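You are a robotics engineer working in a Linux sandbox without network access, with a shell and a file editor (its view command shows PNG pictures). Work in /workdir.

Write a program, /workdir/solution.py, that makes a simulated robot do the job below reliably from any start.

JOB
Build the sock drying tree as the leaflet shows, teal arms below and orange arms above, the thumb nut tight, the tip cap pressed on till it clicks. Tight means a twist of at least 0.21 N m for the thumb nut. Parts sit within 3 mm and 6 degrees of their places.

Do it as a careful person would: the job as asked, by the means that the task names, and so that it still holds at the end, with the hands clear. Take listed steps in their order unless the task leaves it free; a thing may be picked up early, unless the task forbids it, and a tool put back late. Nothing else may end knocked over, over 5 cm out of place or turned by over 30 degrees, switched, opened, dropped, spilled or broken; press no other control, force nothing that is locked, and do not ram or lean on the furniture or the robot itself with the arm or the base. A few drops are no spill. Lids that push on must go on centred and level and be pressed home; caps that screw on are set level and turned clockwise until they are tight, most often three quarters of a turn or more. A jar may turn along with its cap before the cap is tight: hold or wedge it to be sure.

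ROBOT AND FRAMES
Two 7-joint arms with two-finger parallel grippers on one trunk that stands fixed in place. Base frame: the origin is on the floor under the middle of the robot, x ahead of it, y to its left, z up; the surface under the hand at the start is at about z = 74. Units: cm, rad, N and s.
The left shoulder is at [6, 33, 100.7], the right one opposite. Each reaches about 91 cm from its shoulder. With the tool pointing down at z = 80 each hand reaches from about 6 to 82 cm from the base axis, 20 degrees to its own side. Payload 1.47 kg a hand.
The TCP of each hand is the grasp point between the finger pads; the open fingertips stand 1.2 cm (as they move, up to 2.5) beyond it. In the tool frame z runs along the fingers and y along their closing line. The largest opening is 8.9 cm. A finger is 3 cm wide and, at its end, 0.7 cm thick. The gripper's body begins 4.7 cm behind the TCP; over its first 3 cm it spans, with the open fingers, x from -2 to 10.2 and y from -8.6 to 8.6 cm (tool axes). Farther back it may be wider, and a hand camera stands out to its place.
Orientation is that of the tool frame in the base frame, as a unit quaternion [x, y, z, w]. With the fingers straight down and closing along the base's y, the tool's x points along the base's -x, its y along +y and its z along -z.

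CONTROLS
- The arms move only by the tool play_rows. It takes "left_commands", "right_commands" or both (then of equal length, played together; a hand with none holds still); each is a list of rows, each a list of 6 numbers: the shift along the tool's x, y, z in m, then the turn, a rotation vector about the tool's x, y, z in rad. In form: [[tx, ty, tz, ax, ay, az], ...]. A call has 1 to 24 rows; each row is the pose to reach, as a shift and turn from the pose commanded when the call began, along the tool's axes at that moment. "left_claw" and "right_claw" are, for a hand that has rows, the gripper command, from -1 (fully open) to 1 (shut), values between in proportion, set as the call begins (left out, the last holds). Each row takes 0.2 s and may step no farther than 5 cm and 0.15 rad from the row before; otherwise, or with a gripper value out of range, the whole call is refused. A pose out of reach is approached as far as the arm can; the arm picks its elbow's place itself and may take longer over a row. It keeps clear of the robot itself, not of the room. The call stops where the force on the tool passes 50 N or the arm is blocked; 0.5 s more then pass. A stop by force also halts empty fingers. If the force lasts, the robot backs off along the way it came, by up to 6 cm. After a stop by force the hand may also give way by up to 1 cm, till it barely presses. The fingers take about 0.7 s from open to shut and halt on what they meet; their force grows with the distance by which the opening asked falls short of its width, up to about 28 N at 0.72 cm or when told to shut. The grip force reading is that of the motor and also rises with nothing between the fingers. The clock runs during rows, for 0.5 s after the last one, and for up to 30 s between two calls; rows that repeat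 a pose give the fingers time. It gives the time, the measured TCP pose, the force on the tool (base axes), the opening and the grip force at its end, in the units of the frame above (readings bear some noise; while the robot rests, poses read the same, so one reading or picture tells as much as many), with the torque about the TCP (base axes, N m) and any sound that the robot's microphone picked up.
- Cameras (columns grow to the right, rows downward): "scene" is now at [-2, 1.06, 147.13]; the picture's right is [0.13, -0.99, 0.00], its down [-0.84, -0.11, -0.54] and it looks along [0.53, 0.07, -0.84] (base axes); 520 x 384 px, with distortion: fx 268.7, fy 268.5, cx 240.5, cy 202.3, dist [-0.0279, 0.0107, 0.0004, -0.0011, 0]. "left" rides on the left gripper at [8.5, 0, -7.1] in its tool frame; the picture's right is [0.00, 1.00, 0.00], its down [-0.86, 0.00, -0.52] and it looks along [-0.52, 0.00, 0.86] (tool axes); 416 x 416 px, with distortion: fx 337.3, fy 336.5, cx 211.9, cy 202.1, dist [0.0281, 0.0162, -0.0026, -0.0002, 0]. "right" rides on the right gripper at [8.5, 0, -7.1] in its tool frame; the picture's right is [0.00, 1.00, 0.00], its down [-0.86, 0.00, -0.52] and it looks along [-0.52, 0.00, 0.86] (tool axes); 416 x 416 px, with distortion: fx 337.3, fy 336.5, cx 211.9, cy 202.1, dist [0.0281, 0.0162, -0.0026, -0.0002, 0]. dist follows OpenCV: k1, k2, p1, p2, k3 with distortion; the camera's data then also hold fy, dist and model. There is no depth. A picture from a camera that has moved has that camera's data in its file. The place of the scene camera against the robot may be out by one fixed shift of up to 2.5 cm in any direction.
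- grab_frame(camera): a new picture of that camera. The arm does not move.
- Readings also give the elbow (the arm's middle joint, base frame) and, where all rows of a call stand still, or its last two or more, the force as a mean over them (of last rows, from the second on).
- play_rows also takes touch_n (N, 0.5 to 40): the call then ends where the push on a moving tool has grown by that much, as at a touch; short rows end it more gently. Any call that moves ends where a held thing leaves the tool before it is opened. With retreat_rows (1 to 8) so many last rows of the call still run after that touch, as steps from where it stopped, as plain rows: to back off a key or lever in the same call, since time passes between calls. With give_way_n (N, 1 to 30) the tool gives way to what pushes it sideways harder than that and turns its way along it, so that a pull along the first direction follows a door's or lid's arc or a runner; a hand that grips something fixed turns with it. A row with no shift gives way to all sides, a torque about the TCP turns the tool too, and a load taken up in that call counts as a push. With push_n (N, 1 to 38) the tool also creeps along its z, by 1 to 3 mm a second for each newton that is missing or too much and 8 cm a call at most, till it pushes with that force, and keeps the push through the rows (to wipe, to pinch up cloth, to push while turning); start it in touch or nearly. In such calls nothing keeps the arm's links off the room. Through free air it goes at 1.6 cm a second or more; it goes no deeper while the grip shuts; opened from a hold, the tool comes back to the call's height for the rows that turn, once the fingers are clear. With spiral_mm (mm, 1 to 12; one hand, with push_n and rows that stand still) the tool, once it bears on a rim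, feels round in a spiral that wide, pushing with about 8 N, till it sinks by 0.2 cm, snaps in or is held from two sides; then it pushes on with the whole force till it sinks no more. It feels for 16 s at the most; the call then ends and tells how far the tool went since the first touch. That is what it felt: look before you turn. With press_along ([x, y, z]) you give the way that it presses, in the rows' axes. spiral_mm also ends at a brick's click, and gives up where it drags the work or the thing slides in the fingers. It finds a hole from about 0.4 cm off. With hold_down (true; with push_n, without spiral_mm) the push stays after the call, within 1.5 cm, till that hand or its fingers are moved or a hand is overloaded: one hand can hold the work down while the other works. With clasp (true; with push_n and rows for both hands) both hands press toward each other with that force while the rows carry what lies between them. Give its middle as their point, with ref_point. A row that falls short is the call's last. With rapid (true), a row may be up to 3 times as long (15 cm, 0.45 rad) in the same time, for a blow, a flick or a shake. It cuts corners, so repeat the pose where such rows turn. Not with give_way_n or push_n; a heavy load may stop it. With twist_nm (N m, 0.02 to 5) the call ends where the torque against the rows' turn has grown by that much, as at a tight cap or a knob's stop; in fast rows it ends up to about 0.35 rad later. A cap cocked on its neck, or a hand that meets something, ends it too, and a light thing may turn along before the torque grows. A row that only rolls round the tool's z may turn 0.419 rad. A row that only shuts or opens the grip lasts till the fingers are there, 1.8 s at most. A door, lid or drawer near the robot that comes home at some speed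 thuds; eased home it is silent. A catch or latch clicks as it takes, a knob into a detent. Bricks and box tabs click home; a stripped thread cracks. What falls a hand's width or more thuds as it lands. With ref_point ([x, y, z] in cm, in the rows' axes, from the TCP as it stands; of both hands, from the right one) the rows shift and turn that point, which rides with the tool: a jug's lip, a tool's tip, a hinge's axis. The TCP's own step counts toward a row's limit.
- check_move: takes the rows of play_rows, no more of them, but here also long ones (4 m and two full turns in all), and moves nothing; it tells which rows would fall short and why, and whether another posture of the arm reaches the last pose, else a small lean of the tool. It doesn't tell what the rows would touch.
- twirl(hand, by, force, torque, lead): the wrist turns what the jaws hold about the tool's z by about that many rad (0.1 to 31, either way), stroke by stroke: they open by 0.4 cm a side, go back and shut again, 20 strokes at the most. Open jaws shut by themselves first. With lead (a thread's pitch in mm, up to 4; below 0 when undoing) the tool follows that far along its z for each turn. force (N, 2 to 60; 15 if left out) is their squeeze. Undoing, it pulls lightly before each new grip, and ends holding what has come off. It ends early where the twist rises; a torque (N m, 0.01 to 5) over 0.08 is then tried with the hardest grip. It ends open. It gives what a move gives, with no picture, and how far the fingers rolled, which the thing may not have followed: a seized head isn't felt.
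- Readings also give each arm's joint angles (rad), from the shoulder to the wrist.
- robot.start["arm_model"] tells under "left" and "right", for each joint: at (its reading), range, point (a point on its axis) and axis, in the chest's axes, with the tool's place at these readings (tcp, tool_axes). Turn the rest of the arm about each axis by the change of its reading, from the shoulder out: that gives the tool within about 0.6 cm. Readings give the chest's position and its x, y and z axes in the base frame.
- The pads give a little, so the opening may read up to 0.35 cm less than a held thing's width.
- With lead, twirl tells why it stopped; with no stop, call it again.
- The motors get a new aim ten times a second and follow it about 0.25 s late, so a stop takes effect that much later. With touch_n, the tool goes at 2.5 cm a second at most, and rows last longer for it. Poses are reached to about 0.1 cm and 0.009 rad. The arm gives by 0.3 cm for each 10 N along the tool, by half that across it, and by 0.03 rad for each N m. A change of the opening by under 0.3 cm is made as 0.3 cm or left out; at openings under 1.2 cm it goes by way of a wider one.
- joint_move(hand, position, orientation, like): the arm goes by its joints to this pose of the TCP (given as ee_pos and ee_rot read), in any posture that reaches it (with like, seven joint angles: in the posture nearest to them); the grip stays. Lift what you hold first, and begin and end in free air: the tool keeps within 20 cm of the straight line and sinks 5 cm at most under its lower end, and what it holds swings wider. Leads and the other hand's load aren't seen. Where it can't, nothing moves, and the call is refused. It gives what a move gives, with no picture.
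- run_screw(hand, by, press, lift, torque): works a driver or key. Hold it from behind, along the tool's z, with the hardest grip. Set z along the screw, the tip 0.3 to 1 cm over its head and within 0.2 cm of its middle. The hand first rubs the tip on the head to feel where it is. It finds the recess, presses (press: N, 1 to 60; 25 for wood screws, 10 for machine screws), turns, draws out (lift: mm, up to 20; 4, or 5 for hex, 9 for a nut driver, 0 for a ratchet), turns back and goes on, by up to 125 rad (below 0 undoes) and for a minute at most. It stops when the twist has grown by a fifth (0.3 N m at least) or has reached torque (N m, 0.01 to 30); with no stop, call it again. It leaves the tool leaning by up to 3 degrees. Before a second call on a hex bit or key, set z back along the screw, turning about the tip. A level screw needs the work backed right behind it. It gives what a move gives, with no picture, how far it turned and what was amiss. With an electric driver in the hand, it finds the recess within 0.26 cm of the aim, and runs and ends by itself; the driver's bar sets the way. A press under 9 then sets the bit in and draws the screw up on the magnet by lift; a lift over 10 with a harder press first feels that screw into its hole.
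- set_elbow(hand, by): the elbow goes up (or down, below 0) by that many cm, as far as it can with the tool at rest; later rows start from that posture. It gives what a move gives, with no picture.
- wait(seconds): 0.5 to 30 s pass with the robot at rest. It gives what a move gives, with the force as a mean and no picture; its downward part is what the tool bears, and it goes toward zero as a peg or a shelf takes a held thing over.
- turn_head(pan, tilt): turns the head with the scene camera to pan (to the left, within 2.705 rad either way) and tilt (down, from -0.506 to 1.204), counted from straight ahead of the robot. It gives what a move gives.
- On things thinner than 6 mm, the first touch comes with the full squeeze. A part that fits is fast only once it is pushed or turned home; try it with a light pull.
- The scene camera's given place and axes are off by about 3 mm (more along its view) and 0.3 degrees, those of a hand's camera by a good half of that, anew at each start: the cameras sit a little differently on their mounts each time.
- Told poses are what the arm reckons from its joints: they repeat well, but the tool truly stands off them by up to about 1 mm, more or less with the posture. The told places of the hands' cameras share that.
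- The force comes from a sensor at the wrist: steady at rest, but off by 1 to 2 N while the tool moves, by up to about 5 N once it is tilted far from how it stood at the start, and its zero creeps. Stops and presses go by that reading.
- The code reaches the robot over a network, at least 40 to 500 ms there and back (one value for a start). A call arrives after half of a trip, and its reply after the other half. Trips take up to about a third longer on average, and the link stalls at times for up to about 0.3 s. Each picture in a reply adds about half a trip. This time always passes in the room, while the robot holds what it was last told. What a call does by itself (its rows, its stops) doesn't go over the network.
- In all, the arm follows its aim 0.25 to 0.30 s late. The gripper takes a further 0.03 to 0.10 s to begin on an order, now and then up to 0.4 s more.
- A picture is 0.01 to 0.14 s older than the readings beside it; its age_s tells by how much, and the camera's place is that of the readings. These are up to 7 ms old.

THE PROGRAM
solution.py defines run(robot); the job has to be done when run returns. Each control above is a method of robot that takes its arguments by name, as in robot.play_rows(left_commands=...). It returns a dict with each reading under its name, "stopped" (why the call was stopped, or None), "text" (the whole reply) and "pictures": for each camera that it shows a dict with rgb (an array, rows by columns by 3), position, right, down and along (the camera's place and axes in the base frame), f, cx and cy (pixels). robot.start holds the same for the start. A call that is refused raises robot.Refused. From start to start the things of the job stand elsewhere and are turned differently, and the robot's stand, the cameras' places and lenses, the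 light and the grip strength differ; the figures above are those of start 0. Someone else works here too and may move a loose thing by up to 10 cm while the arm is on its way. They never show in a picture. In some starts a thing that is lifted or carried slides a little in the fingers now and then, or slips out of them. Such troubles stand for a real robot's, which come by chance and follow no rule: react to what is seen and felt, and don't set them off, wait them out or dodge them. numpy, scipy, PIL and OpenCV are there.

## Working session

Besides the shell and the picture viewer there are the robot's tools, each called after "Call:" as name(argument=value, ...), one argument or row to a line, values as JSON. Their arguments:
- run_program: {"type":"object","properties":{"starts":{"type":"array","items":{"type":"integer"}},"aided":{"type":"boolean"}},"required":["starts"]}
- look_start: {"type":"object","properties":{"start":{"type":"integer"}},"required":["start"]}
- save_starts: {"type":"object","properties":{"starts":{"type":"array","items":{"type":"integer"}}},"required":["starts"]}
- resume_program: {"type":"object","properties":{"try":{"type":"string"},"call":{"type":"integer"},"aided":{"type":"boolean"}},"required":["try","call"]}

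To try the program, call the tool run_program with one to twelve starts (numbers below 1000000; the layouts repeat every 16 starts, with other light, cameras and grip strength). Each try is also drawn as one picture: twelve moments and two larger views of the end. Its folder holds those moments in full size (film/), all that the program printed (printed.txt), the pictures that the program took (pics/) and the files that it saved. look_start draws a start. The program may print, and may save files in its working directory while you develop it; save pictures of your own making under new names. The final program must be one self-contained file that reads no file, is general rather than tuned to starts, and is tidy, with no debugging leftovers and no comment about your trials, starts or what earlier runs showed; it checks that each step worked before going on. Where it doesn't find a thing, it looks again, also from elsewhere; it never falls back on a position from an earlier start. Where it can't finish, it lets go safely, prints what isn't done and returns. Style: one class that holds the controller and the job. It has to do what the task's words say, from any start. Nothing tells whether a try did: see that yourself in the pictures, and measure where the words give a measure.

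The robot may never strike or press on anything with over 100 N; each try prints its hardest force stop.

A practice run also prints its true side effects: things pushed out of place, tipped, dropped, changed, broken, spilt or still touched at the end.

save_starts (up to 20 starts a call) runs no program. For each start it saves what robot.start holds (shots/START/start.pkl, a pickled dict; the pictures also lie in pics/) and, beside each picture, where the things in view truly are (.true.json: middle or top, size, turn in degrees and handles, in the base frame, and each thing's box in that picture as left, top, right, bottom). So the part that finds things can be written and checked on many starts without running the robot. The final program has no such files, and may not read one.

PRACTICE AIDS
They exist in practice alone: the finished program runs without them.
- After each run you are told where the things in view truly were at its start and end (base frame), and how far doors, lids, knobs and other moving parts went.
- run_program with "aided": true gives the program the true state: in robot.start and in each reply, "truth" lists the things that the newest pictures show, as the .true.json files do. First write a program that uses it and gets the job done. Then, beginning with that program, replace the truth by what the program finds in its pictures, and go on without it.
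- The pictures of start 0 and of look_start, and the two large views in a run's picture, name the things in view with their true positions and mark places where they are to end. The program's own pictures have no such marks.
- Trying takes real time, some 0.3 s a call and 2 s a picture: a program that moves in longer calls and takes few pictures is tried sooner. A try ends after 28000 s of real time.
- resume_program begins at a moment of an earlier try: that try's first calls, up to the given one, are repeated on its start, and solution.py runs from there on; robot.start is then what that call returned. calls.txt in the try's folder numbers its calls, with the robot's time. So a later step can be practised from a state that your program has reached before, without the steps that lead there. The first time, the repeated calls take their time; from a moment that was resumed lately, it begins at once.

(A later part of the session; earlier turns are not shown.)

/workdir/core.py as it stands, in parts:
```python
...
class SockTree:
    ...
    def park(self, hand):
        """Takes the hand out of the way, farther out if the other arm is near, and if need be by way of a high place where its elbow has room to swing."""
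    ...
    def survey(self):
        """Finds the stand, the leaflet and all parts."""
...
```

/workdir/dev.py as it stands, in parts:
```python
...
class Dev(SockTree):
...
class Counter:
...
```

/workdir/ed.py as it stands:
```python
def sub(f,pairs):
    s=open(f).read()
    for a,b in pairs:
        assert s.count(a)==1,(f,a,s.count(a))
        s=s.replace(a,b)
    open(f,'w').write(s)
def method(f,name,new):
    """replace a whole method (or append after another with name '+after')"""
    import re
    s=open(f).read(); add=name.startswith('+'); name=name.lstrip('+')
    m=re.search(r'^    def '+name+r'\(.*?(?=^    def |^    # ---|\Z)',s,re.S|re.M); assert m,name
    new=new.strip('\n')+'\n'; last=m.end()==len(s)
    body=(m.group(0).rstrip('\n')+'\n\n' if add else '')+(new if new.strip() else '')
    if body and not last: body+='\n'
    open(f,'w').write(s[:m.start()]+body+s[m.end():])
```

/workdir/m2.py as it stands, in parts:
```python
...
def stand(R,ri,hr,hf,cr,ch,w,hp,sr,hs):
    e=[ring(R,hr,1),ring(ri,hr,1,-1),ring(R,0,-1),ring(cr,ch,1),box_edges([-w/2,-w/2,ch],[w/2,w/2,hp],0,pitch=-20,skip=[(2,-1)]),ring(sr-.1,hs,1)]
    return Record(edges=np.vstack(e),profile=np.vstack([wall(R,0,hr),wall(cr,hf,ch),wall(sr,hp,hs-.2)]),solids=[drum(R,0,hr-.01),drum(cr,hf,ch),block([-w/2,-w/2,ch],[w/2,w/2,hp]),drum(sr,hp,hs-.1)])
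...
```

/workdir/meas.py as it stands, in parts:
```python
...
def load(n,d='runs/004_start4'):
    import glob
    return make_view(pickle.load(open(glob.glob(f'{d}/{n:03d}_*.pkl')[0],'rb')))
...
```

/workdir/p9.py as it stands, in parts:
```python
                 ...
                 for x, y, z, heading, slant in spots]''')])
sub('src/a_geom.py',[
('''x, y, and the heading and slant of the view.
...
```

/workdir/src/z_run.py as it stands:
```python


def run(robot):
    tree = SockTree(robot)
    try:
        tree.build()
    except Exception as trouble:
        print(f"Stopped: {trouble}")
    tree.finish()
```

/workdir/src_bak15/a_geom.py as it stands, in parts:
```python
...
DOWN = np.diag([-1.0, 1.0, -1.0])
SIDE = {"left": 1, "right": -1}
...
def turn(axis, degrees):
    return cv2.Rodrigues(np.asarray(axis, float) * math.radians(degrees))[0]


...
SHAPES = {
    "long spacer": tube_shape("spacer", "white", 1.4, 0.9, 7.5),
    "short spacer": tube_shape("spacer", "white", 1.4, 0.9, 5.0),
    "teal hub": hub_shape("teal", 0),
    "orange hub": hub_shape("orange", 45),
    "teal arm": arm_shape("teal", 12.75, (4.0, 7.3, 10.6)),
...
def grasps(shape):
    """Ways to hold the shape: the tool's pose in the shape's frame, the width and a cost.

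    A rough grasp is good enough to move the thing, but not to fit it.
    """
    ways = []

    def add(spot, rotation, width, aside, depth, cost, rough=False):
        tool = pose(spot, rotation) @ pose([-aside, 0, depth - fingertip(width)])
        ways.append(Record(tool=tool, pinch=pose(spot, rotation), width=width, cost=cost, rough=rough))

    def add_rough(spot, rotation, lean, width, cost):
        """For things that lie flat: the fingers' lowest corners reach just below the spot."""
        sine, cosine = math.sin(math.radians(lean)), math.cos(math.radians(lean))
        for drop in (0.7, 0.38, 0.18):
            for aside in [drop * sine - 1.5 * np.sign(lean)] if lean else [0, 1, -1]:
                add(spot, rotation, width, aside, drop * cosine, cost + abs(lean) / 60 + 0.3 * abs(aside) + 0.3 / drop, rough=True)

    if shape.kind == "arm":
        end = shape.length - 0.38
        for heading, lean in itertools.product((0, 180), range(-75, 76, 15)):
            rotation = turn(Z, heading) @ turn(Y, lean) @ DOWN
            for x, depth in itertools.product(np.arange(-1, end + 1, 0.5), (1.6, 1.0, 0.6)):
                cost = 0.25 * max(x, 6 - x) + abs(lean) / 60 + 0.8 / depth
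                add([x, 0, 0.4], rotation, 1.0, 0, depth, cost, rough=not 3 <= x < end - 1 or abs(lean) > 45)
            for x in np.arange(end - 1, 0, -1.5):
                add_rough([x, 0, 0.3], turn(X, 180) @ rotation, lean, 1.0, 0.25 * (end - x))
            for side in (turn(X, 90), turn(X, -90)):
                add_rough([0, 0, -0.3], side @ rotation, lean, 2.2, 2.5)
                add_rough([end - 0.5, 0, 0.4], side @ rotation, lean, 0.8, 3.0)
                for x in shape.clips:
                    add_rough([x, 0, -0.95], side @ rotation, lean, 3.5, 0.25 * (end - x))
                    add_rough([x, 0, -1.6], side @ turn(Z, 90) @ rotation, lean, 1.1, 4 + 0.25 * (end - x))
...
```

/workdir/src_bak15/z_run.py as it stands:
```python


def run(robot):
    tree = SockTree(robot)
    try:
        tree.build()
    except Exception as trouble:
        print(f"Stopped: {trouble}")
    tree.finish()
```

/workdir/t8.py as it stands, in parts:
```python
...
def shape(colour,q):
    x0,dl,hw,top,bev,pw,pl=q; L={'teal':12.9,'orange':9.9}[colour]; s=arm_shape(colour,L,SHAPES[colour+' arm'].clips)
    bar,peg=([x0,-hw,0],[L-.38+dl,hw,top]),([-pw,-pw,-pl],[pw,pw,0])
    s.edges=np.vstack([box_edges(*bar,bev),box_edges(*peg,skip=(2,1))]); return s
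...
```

```bash
cd /workdir && cat > p15.py <<'EOF'
from ed import *
sub('src/a_geom.py',[
("""    A rough grasp is good enough to move the thing, but not to fit it.
""","""    A rough grasp is good enough to move the thing, but not to fit it. The long spacer is best held aslant,
    so that the pole passes the palm and the hand can lead it far down.
"""),
("""        rotation = turn(Z, heading) @ turn(Y, lean) @ DOWN
        for depth, aside in itertools.product((1.2, 0.9, 0.6, 0.4, 0.18), {0, -0.8 * np.sign(lean)}):
            add(Z * z, rotation, shape.width, aside, depth, abs(lean) / 30 + 0.6 / depth + 0.3 * k + 0.3 * abs(aside))
""","""        rotation, cost = turn(Z, heading) @ turn(Y, lean) @ DOWN, abs(lean) / 30 + 0.3 * k + 3.5 * (shape is SHAPES["long spacer"] and lean < 45)
        for depth, aside in itertools.product((1.2, 0.9, 0.6, 0.4, 0.18), {0, -0.8 * np.sign(lean)}):
            add(Z * z, rotation, shape.width, aside, depth, cost + 0.6 / depth + 0.3 * abs(aside))
""")])
EOF
python3 p15.py && cat > e11.py <<'EOF'
import traceback,sys,io
def run(robot):
    log=open('log.txt','w',buffering=1); out=sys.stdout; sys.stdout=log
    s=Dev(Counter(robot)); err=''
    try:
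        s.survey(); st=s.stand.copy(); print('SURVEYED'); s.add('long spacer'); print('foot moved',s.stand[:3,3]-st[:3,3])
        for h in SIDE: s.park(h)
    except Exception: err=traceback.format_exc(); print(err)
    sys.stdout=out; print(err[-300:])
EOF
python3 mk.py e11.py; ls shots | head -30 | paste -sd' '; python3 - <<'EOF'
import json,glob
for k in range(16):
    for f in glob.glob(f'/workdir/shots/{k}/pics/*scene*.true.json'):
        d=json.load(open(f)); d=d if isinstance(d,list) else d.get('things',d)
        print(k,[(t['centre'],t.get('tilt')) for t in d if 'long' in t['name']],end='; ')
EOF
```

```text
0 1 10 11 12 13 14 15 2 3 4 5 6 7 8 9
0 [([50.8, 15.0, 78.9], 0)]; 1 [([57.7, 17.5, 75.4], 90)]; 2 [([56.6, 21.6, 78.9], 0)]; 3 [([61.1, 5.4, 77.7], 0)]; 4 [([66.2, -7.1, 77.7], 0)]; 5 [([62.4, 14.0, 78.9], 0)]; 6 [([53.4, 20.9, 78.9], 0)]; 7 [([60.6, 29.0, 77.7], 0)]; 8 [([56.0, 19.1, 77.7], 0)]; 9 [([67.3, -9.2, 77.7], 0)]; 10 [([55.4, 20.9, 77.7], 0)]; 11 [([62.2, 20.0, 78.9], 0)]; 12 [([60.7, 22.3, 77.7], 0)]; 13 [([57.6, 4.6, 75.4], 90)]; 14 [([60.7, 11.2, 77.7], 0)]; 15 [([59.3, 26.9, 77.7], 0)]; 
```

Call:
run_program(
  starts=[208,210,211,196,197,198,199,200,201,203,206,207],
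)

```text
start 208: the program ran to its end; ended at 196 s after 104 calls; force stops 0; side effects: none; picture: runs/062_start208/film.png
truly, at the start (base frame, cm): long spacer middle [50.8, 15.0, 78.9], turned -136.0 degrees; teal hub middle [53.6, 40.8, 76.0], turned 71.0 degrees; teal clip arm middle [31.3, 30.1, 77.3], turned -108.0 degrees; teal clip arm middle [36.8, 28.3, 77.5], turned 90.0 degrees; teal clip arm middle [43.7, 43.5, 76.6], turned 117.0 degrees; teal clip arm middle [45.8, 28.3, 77.5], turned 90.0 degrees; lock disc middle [54.3, 27.7, 76.3], turned -90.0 degrees; short spacer middle [57.1, 2.9, 77.7], turned -9.0 degrees; orange hub middle [57.5, -37.7, 75.5], turned 155.0 degrees; orange clip arm middle [32.3, -20.3, 77.5], turned -90.0 degrees; orange clip arm middle [36.5, -16.7, 77.4], turned -75.0 degrees; orange clip arm middle [38.8, -32.5, 76.9], turned -148.0 degrees; orange clip arm middle [43.0, -23.4, 77.2], turned -113.0 degrees; lock disc middle [54.3, -21.3, 76.3], turned -90.0 degrees; thumb nut middle [32.1, 17.7, 75.9], turned 95.0 degrees; yellow tip cap middle [32.2, 8.2, 76.2], turned 22.0 degrees
truly, at the end (base frame, cm): long spacer middle [44.8, 3.3, 81.9], turned 177.0 degrees; teal clip arm middle [31.3, 30.1, 77.3], turned -108.0 degrees; teal clip arm middle [36.8, 28.3, 77.5], turned 90.0 degrees; teal clip arm middle [43.7, 43.5, 76.6], turned 117.0 degrees; short spacer middle [57.1, 2.9, 77.7], turned -9.0 degrees; orange hub middle [57.5, -37.8, 75.5], turned 155.0 degrees; orange clip arm middle [32.3, -20.3, 77.5], turned -90.0 degrees; orange clip arm middle [36.5, -16.7, 77.4], turned -75.0 degrees; orange clip arm middle [38.8, -32.5, 76.9], turned -148.0 degrees; orange clip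 arm middle [43.0, -23.4, 77.2], turned -113.0 degrees; lock disc middle [54.3, -21.3, 76.3], turned -90.0 degrees; thumb nut middle [32.1, 17.7, 75.9], turned 95.0 degrees; yellow tip cap middle [32.2, 8.2, 76.2], turned 22.0 degrees; weighted tree foot middle [44.8, 3.2, 87.4], turned -90.0 degrees; sock tree work board middle [43.8, 3.2, 76.2], turned -90.0 degrees; sock tree leaflet middle [73.7, -7.8, 87.3], turned -84.0 degrees

start 210: the program ran to its end; ended at 162 s after 101 calls; force stops 0; side effects: none; picture: runs/062_start210/film.png
truly, at the start (base frame, cm): long spacer middle [56.6, 21.6, 78.9], turned 131.0 degrees; teal hub middle [55.2, 46.3, 76.0], turned 123.0 degrees; teal clip arm middle [37.3, 33.3, 77.5], turned 90.0 degrees; teal clip arm middle [41.8, 33.3, 77.5], turned 90.0 degrees; teal clip arm middle [46.3, 33.3, 77.5], turned 90.0 degrees; teal clip arm middle [42.5, 45.6, 76.9], turned -139.0 degrees; lock disc middle [59.3, 32.7, 76.3], turned -90.0 degrees; short spacer middle [60.7, -4.8, 77.7], turned -117.0 degrees; orange hub middle [51.3, -27.2, 76.0], turned 87.0 degrees; orange clip arm middle [37.3, -15.3, 77.5], turned -90.0 degrees; orange clip arm middle [49.3, -14.0, 77.4], turned -94.0 degrees; orange clip arm middle [61.5, -34.0, 75.7], turned -6.0 degrees; orange clip arm middle [35.2, -24.3, 76.8], turned 161.0 degrees; lock disc middle [59.3, -16.3, 76.3], turned -90.0 degrees; thumb nut middle [37.9, 4.8, 75.9], turned -145.0 degrees; yellow tip cap middle [48.6, -6.7, 76.2], turned -168.0 degrees
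truly, at the end (base frame, cm): long spacer middle [49.9, 8.2, 81.9], turned 83.0 degrees; teal hub middle [55.2, 46.3, 76.0], turned 123.0 degrees; teal clip arm middle [37.3, 33.3, 77.5], turned 90.0 degrees; teal clip arm middle [41.8, 33.3, 77.5], turned 90.0 degrees; teal clip arm middle [46.3, 33.3, 77.5], turned 90.0 degrees; teal clip arm middle [42.5, 45.6, 76.9], turned -139.0 degrees; lock disc middle [59.3, 32.7, 76.3], turned -90.0 degrees; short spacer middle [60.7, -4.8, 77.7], turned -117.0 degrees; orange hub middle [51.3, -27.2, 76.0], turned 87.0 degrees; orange clip arm middle [37.3, -15.3, 77.5], turned -90.0 degrees; orange clip arm middle [49.3, -14.0, 77.4], turned -94.0 degrees; orange clip arm middle [61.5, -34.0, 75.7], turned -6.0 degrees; orange clip arm middle [35.2, -24.3, 76.8], turned 161.0 degrees; lock disc middle [59.3, -16.3, 76.3], turned -90.0 degrees; thumb nut middle [37.9, 4.8, 75.9], turned -145.0 degrees; yellow tip cap middle [48.6, -6.7, 76.2], turned -168.0 degrees

start 211: the program ran to its end; ended at 177 s after 108 calls; force stops 0; side effects: none; picture: runs/062_start211/film.png
truly, at the start (base frame, cm): long spacer middle [61.1, 5.4, 77.7], turned -167.0 degrees; teal hub middle [35.3, 45.1, 76.0], turned 27.0 degrees; teal clip arm middle [32.3, 33.3, 77.5], turned 90.0 degrees; teal clip arm middle [36.8, 33.3, 77.5], turned 90.0 degrees; teal clip arm middle [51.5, 48.0, 76.6], turned 107.0 degrees; teal clip arm middle [45.8, 33.3, 77.5], turned 90.0 degrees; lock disc middle [54.3, 32.7, 76.3], turned -90.0 degrees; short spacer middle [51.8, -7.3, 77.7], turned 126.0 degrees; orange hub middle [54.0, -29.1, 76.0], turned -111.0 degrees; orange clip arm middle [34.9, -26.2, 76.9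], turned 41.0 degrees; orange clip arm middle [34.1, -18.6, 76.9], turned -177.0 degrees; orange clip arm middle [47.0, -22.3, 76.9], turned 0.0 degrees; orange clip arm middle [45.8, -15.4, 77.5], turned -90.0 degrees; lock disc middle [54.3, -16.3, 76.3], turned -90.0 degrees; thumb nut middle [42.8, -3.3, 75.9], turned 170.0 degrees; yellow tip cap middle [30.9, 13.0, 76.2], turned 49.0 degrees
truly, at the end (base frame, cm): long spacer middle [44.8, 8.3, 81.9], turned -122.0 degrees; teal hub middle [35.3, 45.1, 76.0], turned 27.0 degrees; teal clip arm middle [32.3, 33.3, 77.5], turned 90.0 degrees; teal clip arm middle [36.8, 33.3, 77.5], turned 90.0 degrees; teal clip arm middle [51.5, 48.0, 76.6], turned 107.0 degrees; teal clip arm middle [45.8, 33.3, 77.5], turned 90.0 degrees; lock disc middle [54.3, 32.7, 76.3], turned -90.0 degrees; short spacer middle [51.8, -7.3, 77.7], turned 126.0 degrees; orange hub middle [54.0, -29.1, 76.0], turned -111.0 degrees; orange clip arm middle [34.9, -26.2, 76.9], turned 41.0 degrees; orange clip arm middle [34.1, -18.6, 76.9], turned -177.0 degrees; orange clip arm middle [47.1, -22.3, 76.9], turned 0.0 degrees; orange clip arm middle [45.8, -15.3, 77.5], turned -90.0 degrees; lock disc middle [54.3, -16.3, 76.3], turned -90.0 degrees; thumb nut middle [42.8, -3.3, 75.9], turned 171.0 degrees; yellow tip cap middle [30.9, 13.0, 76.2], turned 49.0 degrees

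start 196: the program ran to its end; ended at 178 s after 106 calls; force stops 0; side effects: none; picture: runs/062_start196/film.png
truly, at the start (base frame, cm): long spacer middle [66.2, -7.1, 77.7], turned -31.0 degrees; teal hub middle [47.1, 37.5, 75.9], turned -82.0 degrees; teal clip arm middle [37.3, 23.3, 77.5], turned 90.0 degrees; teal clip arm middle [41.8, 23.3, 77.5], turned 90.0 degrees; teal clip arm middle [46.3, 23.3, 77.5], turned 90.0 degrees; teal clip arm middle [50.8, 23.3, 77.5], turned 90.0 degrees; lock disc middle [59.3, 22.7, 76.3], turned -90.0 degrees; short spacer middle [66.9, 0.4, 76.5], turned -127.0 degrees; orange hub middle [55.8, -36.2, 76.0], turned -149.0 degrees; orange clip arm middle [37.3, -25.3, 77.5], turned -90.0 degrees; orange clip arm middle [41.8, -25.3, 77.5], turned -90.0 degrees; orange clip arm middle [46.3, -25.3, 77.5], turned -90.0 degrees; orange clip arm middle [50.8, -25.3, 77.5], turned -90.0 degrees; lock disc middle [59.3, -26.3, 76.3], turned -90.0 degrees; thumb nut middle [35.2, -3.5, 75.9], turned -6.0 degrees; yellow tip cap middle [35.0, 5.0, 76.2], turned 171.0 degrees
truly, at the end (base frame, cm): long spacer middle [49.7, -1.7, 81.9], turned -16.0 degrees; teal hub middle [47.1, 37.5, 75.9], turned -82.0 degrees; teal clip arm middle [37.3, 23.3, 77.5], turned 90.0 degrees; teal clip arm middle [41.8, 23.3, 77.5], turned 90.0 degrees; teal clip arm middle [46.3, 23.3, 77.5], turned 90.0 degrees; teal clip arm middle [50.8, 23.3, 77.5], turned 90.0 degrees; lock disc middle [59.3, 22.7, 76.3], turned -90.0 degrees; short spacer middle [66.9, 0.4, 76.5], turned -127.0 degrees; orange hub middle [55.8, -36.2, 76.0], turned -149.0 degrees; orange clip arm middle [37.3, -25.3, 77.5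], turned -90.0 degrees; orange clip arm middle [41.8, -25.3, 77.5], turned -90.0 degrees; orange clip arm middle [46.3, -25.3, 77.5], turned -90.0 degrees; orange clip arm middle [50.8, -25.3, 77.5], turned -90.0 degrees; lock disc middle [59.3, -26.3, 76.3], turned -90.0 degrees; thumb nut middle [35.2, -3.5, 75.9], turned -6.0 degrees; yellow tip cap middle [35.0, 5.0, 76.2], turned 171.0 degrees

start 197: the program ran to its end; ended at 161 s after 103 calls; force stops 0; side effects: none; picture: runs/062_start197/film.png
truly, at the start (base frame, cm): long spacer middle [62.4, 14.0, 78.9], turned -177.0 degrees; teal hub middle [60.6, 36.2, 76.0], turned 23.0 degrees; teal clip arm middle [37.3, 23.3, 77.5], turned 90.0 degrees; teal clip arm middle [47.9, 39.0, 76.6], turned 72.0 degrees; teal clip arm middle [46.3, 23.3, 77.5], turned 90.0 degrees; teal clip arm middle [50.8, 23.3, 77.5], turned 90.0 degrees; lock disc middle [59.3, 22.7, 76.3], turned -90.0 degrees; short spacer middle [68.7, 4.9, 75.4], turned 96.0 degrees; orange hub middle [60.5, -43.5, 75.4], turned 174.0 degrees; orange clip arm middle [37.3, -25.4, 77.5], turned -90.0 degrees; orange clip arm middle [46.7, -36.2, 76.9], turned -87.0 degrees; orange clip arm middle [46.7, -21.2, 77.2], turned -74.0 degrees; orange clip arm middle [52.0, -31.2, 77.4], turned -75.0 degrees; lock disc middle [59.3, -26.3, 76.3], turned -90.0 degrees; thumb nut middle [35.5, 7.3, 75.9], turned 17.0 degrees; yellow tip cap middle [37.3, -6.6, 76.2], turned 69.0 degrees
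truly, at the end (base frame, cm): long spacer middle [49.8, -1.9, 81.9], turned 122.0 degrees; teal hub middle [60.6, 36.2, 76.0], turned 22.0 degrees; teal clip arm middle [37.3, 23.2, 77.5], turned 90.0 degrees; teal clip arm middle [47.9, 39.0, 76.6], turned 72.0 degrees; teal clip arm middle [46.3, 23.2, 77.5], turned 90.0 degrees; teal clip arm middle [50.8, 23.2, 77.5], turned 90.0 degrees; lock disc middle [59.3, 22.7, 76.3], turned -90.0 degrees; short spacer middle [68.7, 4.9, 75.4], turned 96.0 degrees; orange hub middle [60.5, -43.5, 75.4], turned 175.0 degrees; orange clip arm middle [37.3, -25.4, 77.5], turned -90.0 degrees; orange clip arm middle [46.7, -36.2, 76.9], turned -87.0 degrees; orange clip arm middle [46.7, -21.2, 77.2], turned -74.0 degrees; orange clip arm middle [52.0, -31.3, 77.4], turned -75.0 degrees; lock disc middle [59.3, -26.3, 76.3], turned -90.0 degrees; thumb nut middle [35.5, 7.3, 75.9], turned 17.0 degrees; yellow tip cap middle [37.3, -6.6, 76.2], turned 69.0 degrees

start 198: the program ran to its end; ended at 215 s after 107 calls; force stops 0; side effects: none; picture: runs/062_start198/film.png
truly, at the start (base frame, cm): long spacer middle [53.4, 20.9, 78.9], turned 151.0 degrees; teal hub middle [49.6, 40.0, 76.0], turned -93.0 degrees; teal clip arm middle [26.7, 34.0, 77.6], turned -80.0 degrees; teal clip arm middle [37.7, 37.8, 76.9], turned -179.0 degrees; teal clip arm middle [36.3, 28.3, 77.5], turned 90.0 degrees; teal clip arm middle [40.8, 28.3, 77.5], turned 90.0 degrees; lock disc middle [49.3, 27.7, 76.3], turned -90.0 degrees; short spacer middle [58.2, 0.3, 75.4], turned 96.0 degrees; orange hub middle [54.8, -35.6, 75.7], turned -124.0 degrees; orange clip arm middle [27.3, -20.4, 77.5],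 turned -90.0 degrees; orange clip arm middle [31.8, -20.4, 77.5], turned -90.0 degrees; orange clip arm middle [27.6, -31.1, 76.9], turned -150.0 degrees; orange clip arm middle [44.6, -18.5, 76.9], turned -90.0 degrees; lock disc middle [49.3, -21.3, 76.3], turned -90.0 degrees; thumb nut middle [26.8, 8.4, 75.9], turned 153.0 degrees; yellow tip cap middle [21.5, 22.2, 75.0], turned -107.0 degrees
truly, at the end (base frame, cm): long spacer middle [39.7, 3.2, 81.9], turned 175.0 degrees; teal hub middle [49.6, 40.0, 76.0], turned -93.0 degrees; teal clip arm middle [26.7, 33.9, 77.5], turned -80.0 degrees; teal clip arm middle [37.7, 37.8, 76.9], turned -179.0 degrees; teal clip arm middle [36.3, 28.3, 77.5], turned 90.0 degrees; teal clip arm middle [40.8, 28.3, 77.5], turned 90.0 degrees; lock disc middle [49.3, 27.7, 76.3], turned -90.0 degrees; short spacer middle [58.2, 0.3, 75.4], turned 96.0 degrees; orange hub middle [54.8, -35.6, 75.7], turned -124.0 degrees; orange clip arm middle [27.3, -20.3, 77.5], turned -90.0 degrees; orange clip arm middle [31.8, -20.3, 77.5], turned -90.0 degrees; orange clip arm middle [27.6, -31.1, 76.9], turned -150.0 degrees; orange clip arm middle [44.6, -18.5, 76.9], turned -89.0 degrees; lock disc middle [49.3, -21.3, 76.3], turned -90.0 degrees; thumb nut middle [26.8, 8.4, 75.9], turned 153.0 degrees; yellow tip cap middle [21.5, 22.2, 75.0], turned -107.0 degrees

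start 199: the program ran to its end; ended at 180 s after 106 calls; force stops 0; side effects: none; picture: runs/062_start199/film.png
truly, at the start (base frame, cm): long spacer middle [60.6, 29.0, 77.7], turned -81.0 degrees; teal hub middle [50.5, 49.5, 75.5], turned 93.0 degrees; teal clip arm middle [62.1, 44.0, 75.1], turned 48.0 degrees; teal clip arm middle [36.8, 33.3, 77.5], turned 90.0 degrees; teal clip arm middle [41.3, 33.3, 77.5], turned 90.0 degrees; teal clip arm middle [45.8, 33.3, 77.5], turned 90.0 degrees; lock disc middle [54.3, 32.7, 76.3], turned -90.0 degrees; short spacer middle [58.2, 5.3, 77.7], turned -159.0 degrees; orange hub middle [61.1, -32.6, 74.8], turned -77.0 degrees; orange clip arm middle [36.7, -17.3, 77.5], turned 70.0 degrees; orange clip arm middle [44.4, -28.8, 76.9], turned 74.0 degrees; orange clip arm middle [60.9, -13.4, 75.7], turned -101.0 degrees; orange clip arm middle [57.4, -25.8, 76.9], turned 180.0 degrees; lock disc middle [54.3, -16.3, 76.3], turned -90.0 degrees; thumb nut middle [28.0, 34.0, 75.5], turned 132.0 degrees; yellow tip cap middle [30.3, 8.9, 76.2], turned -51.0 degrees
truly, at the end (base frame, cm): long spacer middle [44.7, 8.2, 81.9], turned -48.0 degrees; teal hub middle [50.5, 49.5, 75.5], turned 93.0 degrees; teal clip arm middle [62.1, 44.0, 75.1], turned 48.0 degrees; teal clip arm middle [36.8, 33.3, 77.5], turned 90.0 degrees; teal clip arm middle [41.3, 33.3, 77.5], turned 90.0 degrees; teal clip arm middle [45.8, 33.3, 77.5], turned 90.0 degrees; lock disc middle [54.3, 32.7, 76.3], turned -90.0 degrees; short spacer middle [58.2, 5.3, 77.7], turned -159.0 degrees; orange hub middle [61.1, -32.6, 74.8], turned -77.0 degrees; orange clip arm middle [36.7, -17.3, 77.5], turned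 70.0 degrees; orange clip arm middle [44.4, -28.8, 76.9], turned 74.0 degrees; orange clip arm middle [60.9, -13.4, 75.7], turned -101.0 degrees; orange clip arm middle [57.4, -25.8, 76.9], turned 180.0 degrees; lock disc middle [54.3, -16.3, 76.3], turned -90.0 degrees; thumb nut middle [28.0, 34.0, 75.5], turned 132.0 degrees; yellow tip cap middle [30.3, 8.9, 76.2], turned -51.0 degrees

start 200: the program ran to its end; ended at 190 s after 109 calls; force stops 0; side effects: none; picture: runs/062_start200/film.png
truly, at the start (base frame, cm): long spacer middle [56.0, 19.1, 77.7], turned 140.0 degrees; teal hub middle [49.3, 36.7, 76.0], turned -90.0 degrees; teal clip arm middle [55.8, 30.2, 75.7], turned -102.0 degrees; teal clip arm middle [31.8, 28.3, 77.5], turned 90.0 degrees; teal clip arm middle [37.5, 47.1, 74.5], turned -169.0 degrees; teal clip arm middle [53.6, 45.0, 75.7], turned -162.0 degrees; lock disc middle [49.3, 27.7, 76.3], turned -90.0 degrees; short spacer middle [57.1, -6.4, 75.4], turned 97.0 degrees; orange hub middle [56.2, -33.4, 75.5], turned 119.0 degrees; orange clip arm middle [27.1, -21.5, 77.5], turned 89.0 degrees; orange clip arm middle [31.8, -20.4, 77.5], turned -90.0 degrees; orange clip arm middle [38.7, -33.3, 76.9], turned 157.0 degrees; orange clip arm middle [35.2, -21.8, 77.5], turned 77.0 degrees; lock disc middle [49.3, -21.3, 76.3], turned -90.0 degrees; thumb nut middle [30.3, 18.6, 75.9], turned -17.0 degrees; yellow tip cap middle [24.2, -11.8, 76.2], turned -123.0 degrees
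truly, at the end (base frame, cm): long spacer middle [39.7, 3.2, 81.9], turned 27.0 degrees; teal hub middle [49.3, 36.7, 76.0], turned -90.0 degrees; teal clip arm middle [55.8, 30.2, 75.7], turned -102.0 degrees; teal clip arm middle [31.8, 28.2, 77.5], turned 90.0 degrees; teal clip arm middle [37.5, 47.1, 74.5], turned -169.0 degrees; teal clip arm middle [53.6, 45.0, 75.7], turned -162.0 degrees; lock disc middle [49.3, 27.7, 76.3], turned -90.0 degrees; short spacer middle [57.1, -6.4, 75.4], turned 97.0 degrees; orange hub middle [56.2, -33.4, 75.5], turned 119.0 degrees; orange clip arm middle [27.1, -21.5, 77.5], turned 89.0 degrees; orange clip arm middle [31.8, -20.4, 77.5], turned -90.0 degrees; orange clip arm middle [38.7, -33.3, 76.9], turned 157.0 degrees; orange clip arm middle [35.2, -21.8, 77.5], turned 77.0 degrees; lock disc middle [49.3, -21.3, 76.3], turned -90.0 degrees; thumb nut middle [30.3, 18.6, 75.9], turned -17.0 degrees; yellow tip cap middle [24.2, -11.8, 76.2], turned -123.0 degrees

start 201: the program ran to its end; ended at 177 s after 104 calls; force stops 0; side effects: none; picture: runs/062_start201/film.png
truly, at the start (base frame, cm): long spacer middle [67.3, -9.2, 77.7], turned 179.0 degrees; teal hub middle [59.5, 40.4, 76.0], turned -5.0 degrees; teal clip arm middle [37.8, 28.3, 77.5], turned 111.0 degrees; teal clip arm middle [47.6, 41.1, 76.9], turned 148.0 degrees; teal clip arm middle [65.4, 43.8, 75.7], turned 90.0 degrees; teal clip arm middle [50.8, 28.3, 77.5], turned 90.0 degrees; lock disc middle [59.3, 27.7, 76.3], turned -90.0 degrees; short spacer middle [62.9, 11.9, 77.7], turned -99.0 degrees; orange hub middle [61.4, -28.5, 76.0], turned 8.0 degrees; orange clip arm middle [37.3, -20.3, 77.5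], turned -90.0 degrees; orange clip arm middle [41.8, -20.3, 77.5], turned -90.0 degrees; orange clip arm middle [48.6, -28.0, 76.9], turned 170.0 degrees; orange clip arm middle [60.9, -39.7, 75.7], turned 5.0 degrees; lock disc middle [59.3, -21.3, 76.3], turned -90.0 degrees; thumb nut middle [35.6, -1.1, 75.9], turned 120.0 degrees; yellow tip cap middle [40.7, -11.1, 76.2], turned -76.0 degrees
truly, at the end (base frame, cm): long spacer middle [49.7, 3.2, 81.9], turned -120.0 degrees; teal hub middle [59.5, 40.4, 76.0], turned -5.0 degrees; teal clip arm middle [37.8, 28.3, 77.5], turned 111.0 degrees; teal clip arm middle [47.6, 41.1, 76.9], turned 148.0 degrees; teal clip arm middle [65.4, 43.8, 75.7], turned 90.0 degrees; teal clip arm middle [50.8, 28.3, 77.5], turned 90.0 degrees; lock disc middle [59.3, 27.7, 76.3], turned -90.0 degrees; short spacer middle [62.9, 11.9, 77.7], turned -99.0 degrees; orange hub middle [61.4, -28.5, 76.0], turned 8.0 degrees; orange clip arm middle [37.3, -20.3, 77.5], turned -90.0 degrees; orange clip arm middle [41.8, -20.3, 77.5], turned -90.0 degrees; orange clip arm middle [48.6, -28.0, 76.9], turned 170.0 degrees; orange clip arm middle [60.9, -39.7, 75.7], turned 5.0 degrees; lock disc middle [59.3, -21.3, 76.3], turned -90.0 degrees; thumb nut middle [35.6, -1.1, 75.9], turned 120.0 degrees; yellow tip cap middle [40.7, -11.1, 76.2], turned -76.0 degrees

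start 203: the program ran to its end; ended at 192 s after 100 calls; force stops 0; side effects: none; picture: runs/062_start203/film.png
truly, at the start (base frame, cm): long spacer middle [62.2, 20.0, 78.9], turned -2.0 degrees; teal hub middle [64.7, 44.2, 75.7], turned 24.0 degrees; teal clip arm middle [37.3, 33.3, 77.5], turned 90.0 degrees; teal clip arm middle [59.1, 51.1, 75.7], turned -10.0 degrees; teal clip arm middle [43.1, 46.1, 76.9], turned -161.0 degrees; teal clip arm middle [50.8, 33.3, 77.5], turned 90.0 degrees; lock disc middle [59.3, 32.7, 76.3], turned -90.0 degrees; short spacer middle [67.1, -5.3, 75.4], turned -90.0 degrees; orange hub middle [64.2, -26.4, 75.9], turned 12.0 degrees; orange clip arm middle [57.1, -33.2, 75.7], turned 164.0 degrees; orange clip arm middle [41.8, -15.4, 77.5], turned -90.0 degrees; orange clip arm middle [46.3, -15.4, 77.5], turned -90.0 degrees; orange clip arm middle [45.5, -23.4, 76.9], turned 14.0 degrees; lock disc middle [59.3, -16.3, 76.3], turned -90.0 degrees; thumb nut middle [37.5, -5.8, 75.9], turned 1.0 degrees; yellow tip cap middle [35.3, 9.6, 76.2], turned 80.0 degrees
truly, at the end (base frame, cm): long spacer middle [49.7, 8.1, 81.9], turned -41.0 degrees; teal hub middle [64.7, 44.2, 75.7], turned 24.0 degrees; teal clip arm middle [37.3, 33.2, 77.5], turned 90.0 degrees; teal clip arm middle [59.1, 51.1, 75.7], turned -10.0 degrees; teal clip arm middle [43.1, 46.1, 76.9], turned -161.0 degrees; teal clip arm middle [50.8, 33.2, 77.5], turned 90.0 degrees; lock disc middle [59.3, 32.7, 76.3], turned -90.0 degrees; short spacer middle [67.1, -5.3, 75.4], turned -90.0 degrees; orange hub middle [64.2, -26.4, 75.9], turned 12.0 degrees; orange clip arm middle [57.1, -33.2, 75.7], turned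 164.0 degrees; orange clip arm middle [41.8, -15.4, 77.5], turned -90.0 degrees; orange clip arm middle [46.3, -15.4, 77.5], turned -90.0 degrees; orange clip arm middle [45.5, -23.4, 76.9], turned 14.0 degrees; lock disc middle [59.3, -16.3, 76.3], turned -90.0 degrees; thumb nut middle [37.5, -5.8, 75.9], turned 1.0 degrees; yellow tip cap middle [35.3, 9.6, 76.2], turned 80.0 degrees

start 206: the program ran to its end; ended at 190 s after 107 calls; force stops 0; side effects: none; picture: runs/062_start206/film.png
truly, at the start (base frame, cm): long spacer middle [60.7, 11.2, 77.7], turned 154.0 degrees; teal hub middle [46.8, 49.3, 75.5], turned 173.0 degrees; teal clip arm middle [32.3, 33.3, 77.5], turned 90.0 degrees; teal clip arm middle [36.8, 33.3, 77.5], turned 90.0 degrees; teal clip arm middle [44.4, 37.1, 77.3], turned 133.0 degrees; teal clip arm middle [59.6, 49.7, 75.7], turned 97.0 degrees; lock disc middle [54.3, 32.7, 76.3], turned -90.0 degrees; short spacer middle [61.2, 3.5, 76.5], turned -137.0 degrees; orange hub middle [58.3, -30.1, 76.0], turned 70.0 degrees; orange clip arm middle [46.2, -31.6, 75.7], turned -13.0 degrees; orange clip arm middle [36.8, -15.3, 77.5], turned -90.0 degrees; orange clip arm middle [61.9, -13.5, 75.7], turned -94.0 degrees; orange clip arm middle [45.1, -16.6, 77.5], turned 80.0 degrees; lock disc middle [54.3, -16.3, 76.3], turned -90.0 degrees; thumb nut middle [35.6, 22.7, 75.9], turned 8.0 degrees; yellow tip cap middle [39.0, -3.5, 76.2], turned 37.0 degrees
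truly, at the end (base frame, cm): long spacer middle [44.8, 8.3, 81.9], turned 67.0 degrees; teal hub middle [46.8, 49.3, 75.5], turned 173.0 degrees; teal clip arm middle [32.3, 33.2, 77.5], turned 90.0 degrees; teal clip arm middle [36.8, 33.2, 77.5], turned 90.0 degrees; teal clip arm middle [44.4, 37.1, 77.3], turned 133.0 degrees; teal clip arm middle [59.6, 49.7, 75.7], turned 97.0 degrees; lock disc middle [54.3, 32.7, 76.3], turned -90.0 degrees; short spacer middle [61.2, 3.5, 76.5], turned -137.0 degrees; orange hub middle [58.3, -30.1, 76.0], turned 70.0 degrees; orange clip arm middle [46.2, -31.6, 75.7], turned -13.0 degrees; orange clip arm middle [36.8, -15.4, 77.5], turned -90.0 degrees; orange clip arm middle [61.9, -13.5, 75.7], turned -94.0 degrees; orange clip arm middle [45.1, -16.6, 77.5], turned 80.0 degrees; lock disc middle [54.3, -16.3, 76.3], turned -90.0 degrees; thumb nut middle [35.6, 22.7, 75.9], turned 8.0 degrees; yellow tip cap middle [39.0, -3.5, 76.2], turned 37.0 degrees

start 207: the program ran to its end; ended at 186 s after 113 calls; force stops 0; side effects: none; picture: runs/062_start207/film.png
truly, at the start (base frame, cm): long spacer middle [59.3, 26.9, 77.7], turned 41.0 degrees; teal hub middle [53.2, 31.3, 76.0], turned 0.0 degrees; teal clip arm middle [27.3, 23.3, 77.5], turned 90.0 degrees; teal clip arm middle [31.1, 32.3, 76.9], turned 5.0 degrees; teal clip arm middle [36.3, 23.3, 77.5], turned 90.0 degrees; teal clip arm middle [40.8, 23.3, 77.5], turned 90.0 degrees; lock disc middle [49.3, 22.7, 76.3], turned -90.0 degrees; short spacer middle [51.1, 1.0, 77.7], turned -177.0 degrees; orange hub middle [57.5, -33.5, 74.8], turned -97.0 degrees; orange clip arm middle [27.3, -25.4, 77.5], turned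 -90.0 degrees; orange clip arm middle [40.2, -34.6, 76.9], turned -167.0 degrees; orange clip arm middle [47.1, -42.6, 75.7], turned -11.0 degrees; orange clip arm middle [40.8, -25.4, 77.5], turned -90.0 degrees; lock disc middle [49.3, -26.3, 76.3], turned -90.0 degrees; thumb nut middle [37.5, -16.6, 75.9], turned 23.0 degrees; yellow tip cap middle [24.9, 3.8, 76.2], turned -94.0 degrees
truly, at the end (base frame, cm): long spacer middle [39.7, -1.8, 81.9], turned 103.0 degrees; teal hub middle [53.2, 31.3, 76.0], turned 0.0 degrees; teal clip arm middle [27.3, 23.2, 77.5], turned 90.0 degrees; teal clip arm middle [31.1, 32.3, 76.9], turned 5.0 degrees; teal clip arm middle [36.3, 23.2, 77.5], turned 90.0 degrees; teal clip arm middle [40.8, 23.2, 77.5], turned 90.0 degrees; lock disc middle [49.3, 22.7, 76.3], turned -90.0 degrees; short spacer middle [51.1, 1.0, 77.7], turned -177.0 degrees; orange hub middle [57.5, -33.5, 74.8], turned -97.0 degrees; orange clip arm middle [27.3, -25.4, 77.5], turned -90.0 degrees; orange clip arm middle [40.2, -34.6, 76.9], turned -167.0 degrees; orange clip arm middle [47.1, -42.6, 75.7], turned -11.0 degrees; orange clip arm middle [40.8, -25.4, 77.5], turned -90.0 degrees; lock disc middle [49.3, -26.3, 76.3], turned -90.0 degrees; thumb nut middle [37.5, -16.6, 75.9], turned 23.0 degrees; yellow tip cap middle [24.9, 3.8, 76.2], turned -94.0 degrees
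```

```bash
cd /workdir; for d in runs/062_*; do echo "== ${d#runs/062_}"; sed -n '/SURVEYED/,$p' $d/log.txt | grep -vE "SURVEYED|STOP.*changed|long spacer \[|^==" | sed -E 's/^ [0-9]+\/([0-9]+)/\1/; s/name=long spacer //; s/ at=\[[^]]*\] grasp=\[[^]]*\]//; s/ why=.*//; s/confirm step=\[[^]]*\]/confirm/; s/ caught=[^ ]*//; s/match=/m/; s/count=/n/; s/ shift=\[[^]]*\]//; s/ filled.*//; s/views=1 //' | paste -sd'|' | cut -c1-620; done
```

```text
== start196
50 pick hand=right tilt=45 cost=2.66|50 grip m0.89 n19 change=[0.1 0.01 -0.13 -0.07 0.26 0]|50 stand m0.96 n114|50 touch depth=17.70 first=4.33|50 sink got=[0.02 -0 -17.73] force=[1.6 -1.7 -0.2]|50 stand m0.91 n339|51 confirm m0.88 n72|foot moved [ 0.06 -0.02  0.  ]
== start197
49 pick hand=left tilt=45 cost=2.82|50 grip m0.90 n29 change=[-0.03 -0.02 -0.15 0.67 -1.15 0]|50 stand m0.85 n117|50 touch depth=17.70 first=4.33|   DRIFT left 95 22 8.4 8.6 8.6 [ 1.8   0.17 -1.03  2.28  1.56  0.11 -1.46] [ 2.76 -0.15 -2.01  2.46  0.44 -0.16 -0.56]|50 sink got=[0.06 0.02 -17.71] force=[-0.2 0.3 -0.3]|50 stand m0.83 n327|50 confirm m0.78 n78|foot moved [ 0.02 -0.05  0.  ]
== start198
57 pick hand=left tilt=45 cost=2.83|58 grip m0.94 n18 change=[-0 -0.07 -0.17 -0.03 -0.02 0]|58 stand m0.96 n112|58 touch depth=17.70 first=4.32|58 sink got=[-0.03 -0.01 -17.7] force=[0.7 -0.2 -0.7]|58 stand m0.99 n328|58 confirm m0.99 n70|foot moved [ 0.04 -0.04  0.  ]
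== start199
50 pick hand=left tilt=45 cost=2.80|50 grip m0.89 n19 change=[0.02 -0.04 -0.21 -0.3 -0.17 0]|50 stand m0.88 n114|50 touch depth=17.70 first=4.42|51 sink got=[0.06 0.07 -17.65] force=[0.1 -0.3 -0.6]|51 stand m0.98 n333|51 confirm m0.91 n68|foot moved [-0.04 -0.1   0.  ]
== start200
50 pick hand=left tilt=45 cost=2.82|51 grip m0.95 n19 change=[0.04 0.06 -0.12 -0.09 0.06 0]|51 stand m1.00 n118|51 touch depth=17.70 first=4.35|51 sink got=[0.01 0.03 -17.69] force=[0.7 3.1 -1.2]|51 stand m0.99 n320|51 confirm m0.97 n69|foot moved [0.11 0.01 0.  ]
== start201
48 pick hand=right tilt=45 cost=2.80|48 grip m1.00 n19 change=[0.12 -0.02 -0.15 0.08 0.33 -0]|48 stand m0.88 n118|48 touch depth=17.70 first=4.29|49 sink got=[-0.03 0.04 -17.75] force=[0.3 -0.4 -0.1]|49 stand m0.91 n328|49 confirm m0.90 n69|foot moved [0.04 0.03 0.  ]
== start203
47 pick hand=left tilt=45 cost=2.79|48 grip m0.94 n18 change=[0.08 0.03 -0.24 -0.02 0.06 -0]|48 stand m0.93 n114|48 touch depth=17.70 first=4.33|48 sink got=[0.05 0.09 -17.73] force=[0.8 3.4 -0.7]|48 stand m0.85 n342|48 confirm m0.79 n72|foot moved [ 0.01 -0.03  0.  ]
== start206
48 pick hand=left tilt=45 cost=2.80|48 grip m0.90 n20 change=[0.03 0.03 -0.14 0.08 -0.05 0]|49 stand m0.96 n116|49 touch depth=17.70 first=4.31|49 sink got=[0.01 0.04 -17.78] force=[0.8 0.2 -0.3]|49 stand m0.90 n342|49 confirm m0.96 n73|foot moved [-0.02  0.03  0.  ]
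== start207
56 pick hand=left tilt=45 cost=2.81|57 grip m0.96 n28 change=[-0 -0.09 -0.06 -0.56 0.16 -0]|57 stand m1.00 n118|57 touch depth=17.70 first=4.33|57 sink got=[0.02 -0.01 -17.76] force=[-0.3 0.2 -0.1]|57 stand m0.96 n329|58 confirm m0.93 n71|foot moved [-0.05 -0.06  0.  ]
== start208
53 pick hand=left tilt=45 cost=2.84|54 grip m0.95 n19 change=[0.04 0.01 -0.22 0.07 -0.24 0]|54 stand m0.85 n118|54 touch depth=17.70 first=4.43|   DRIFT left 99 22 1.5 1.5 1.5 [-0.5  -0.28  0.97  2.64 -0.99 -0.25  1.09] [-0.65 -0.31  1.08  2.6  -1.17 -0.3   1.27]|54 sink got=[-0.03 0 -17.66] force=[-3.1 -1.6 -1.8]|54 stand m0.89 n341|55 confirm m0.87 n82|foot moved [0.02 0.05 0.  ]|   slow travel False 6 [ 40.  42. 112.]|   slow travel False 10 [ 37.  49. 112.]|   slow travel False 10 [ 36.  55. 112.]|   slow travel False 10 [ 33.51   0.81 114.24]|90 unstick hand=left joints=[-0.35 -0.42 0.75 2.59 -1.72 -0.32 1.8
== start210
47 pick hand=left tilt=45 cost=2.81|47 grip m0.85 n20 change=[0.05 0.05 -0.13 -0.02 0.03 -0]|47 stand m0.90 n116|47 touch depth=17.70 first=4.29|47 sink got=[0.02 -0 -17.77] force=[0.4 -0.2 -0.4]|48 stand m0.95 n341|48 confirm m0.85 n74|foot moved [-0.02  0.02  0.  ]
== start211
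53 pick hand=left tilt=45 cost=2.79|54 grip m0.92 n26 change=[0 -0.06 -0.19 -0.54 -0.33 0.01]|54 stand m0.81 n115|54 touch depth=17.70 first=4.39|54 sink got=[0 -0.05 -17.66] force=[-0.6 -0.1 -0.5]|54 stand m0.90 n330|54 confirm m0.96 n67|foot moved [-0.08 -0.02  0.  ]
```

```bash
cd /workdir && ls && diff -r src src_bak15 && cat mk.py
```

```text
ba.py
conf.pk
core.py
crop.py
data.py
dev.py
e1.py
e10.py
e11.py
e2.py
e20.py
e21.py
e22.py
e23.py
e24.py
e25.py
e26.py
e3.py
e4.py
e5.py
e6.py
e7.py
e8.py
e9.py
ed.py
final_047.py
final_051.py
final_054.py
final_060.py
geo.py
lg.sh
lib0.py
m2.py
m3.py
meas.py
mk.py
mont.py
o1.txt
o2.txt
p1.py
p10.py
p11.py
p12.py
p13.py
p14.py
p15.py
p2.py
p3.py
p4.py
p5.py
p6.py
p7.py
p8.py
p9.py
pairs.pk
pairs2.pk
pics
proto_base.py
runs
shots
small.pk
solution.py
src
src_bak1
src_bak10
src_bak11
src_bak12
src_bak13
src_bak14
src_bak15
src_bak2
src_bak3
src_bak4
src_bak5
src_bak6
src_bak7
src_bak8
src_bak9
start0
t1.py
t10.py
t100.py
t101.py
t11.py
t12.py
t13.py
t14.py
t15.py
t16.py
t17.py
t18.py
t19.py
t2.py
t20.py
t21.py
t22.py
t23.py
t24.py
t25.py
t26.py
t27.py
t28.py
t29.py
t3.py
t30.py
t31.py
t32.py
t33.py
t34.py
t35.py
t36.py
t37.py
t38.py
t39.py
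t4.py
t40.py
t41.py
t42.py
t43.py
t44.py
t45.py
t46.py
t47.py
t48.py
t49.py
t5.py
t50.py
t51.py
t52.py
t53.py
t54.py
t55.py
t56.py
t57.py
t58.py
t59.py
t6.py
t60.py
t61.py
t62.py
t63.py
t64.py
t65.py
t66.py
t67.py
t68.py
t69.py
t7.py
t70.py
t71.py
t72.py
t73.py
t74.py
t75.py
t76.py
t77.py
t78.py
t79.py
t8.py
t80.py
t81.py
t82.py
t83.py
t84.py
t85.py
t86.py
t87.py
t88.py
t89.py
t9.py
t90.py
t91.py
t92.py
t93.py
t94.py
t95.py
t96.py
t97.py
t98.py
v
vis.py
diff -r src/a_geom.py src_bak15/a_geom.py
364,365c364
<     A rough grasp is good enough to move the thing, but not to fit it. The long spacer is best held aslant,
<     so that the pole passes the palm and the hand can lead it far down.
---
>     A rough grasp is good enough to move the thing, but not to fit it.
409c408
<         rotation, cost = turn(Z, heading) @ turn(Y, lean) @ DOWN, abs(lean) / 30 + 0.3 * k + 3.5 * (shape is SHAPES["long spacer"] and lean < 45)
---
>         rotation = turn(Z, heading) @ turn(Y, lean) @ DOWN
411c410
<             add(Z * z, rotation, shape.width, aside, depth, cost + 0.6 / depth + 0.3 * abs(aside))
---
>             add(Z * z, rotation, shape.width, aside, depth, abs(lean) / 30 + 0.6 / depth + 0.3 * k + 0.3 * abs(aside))
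```

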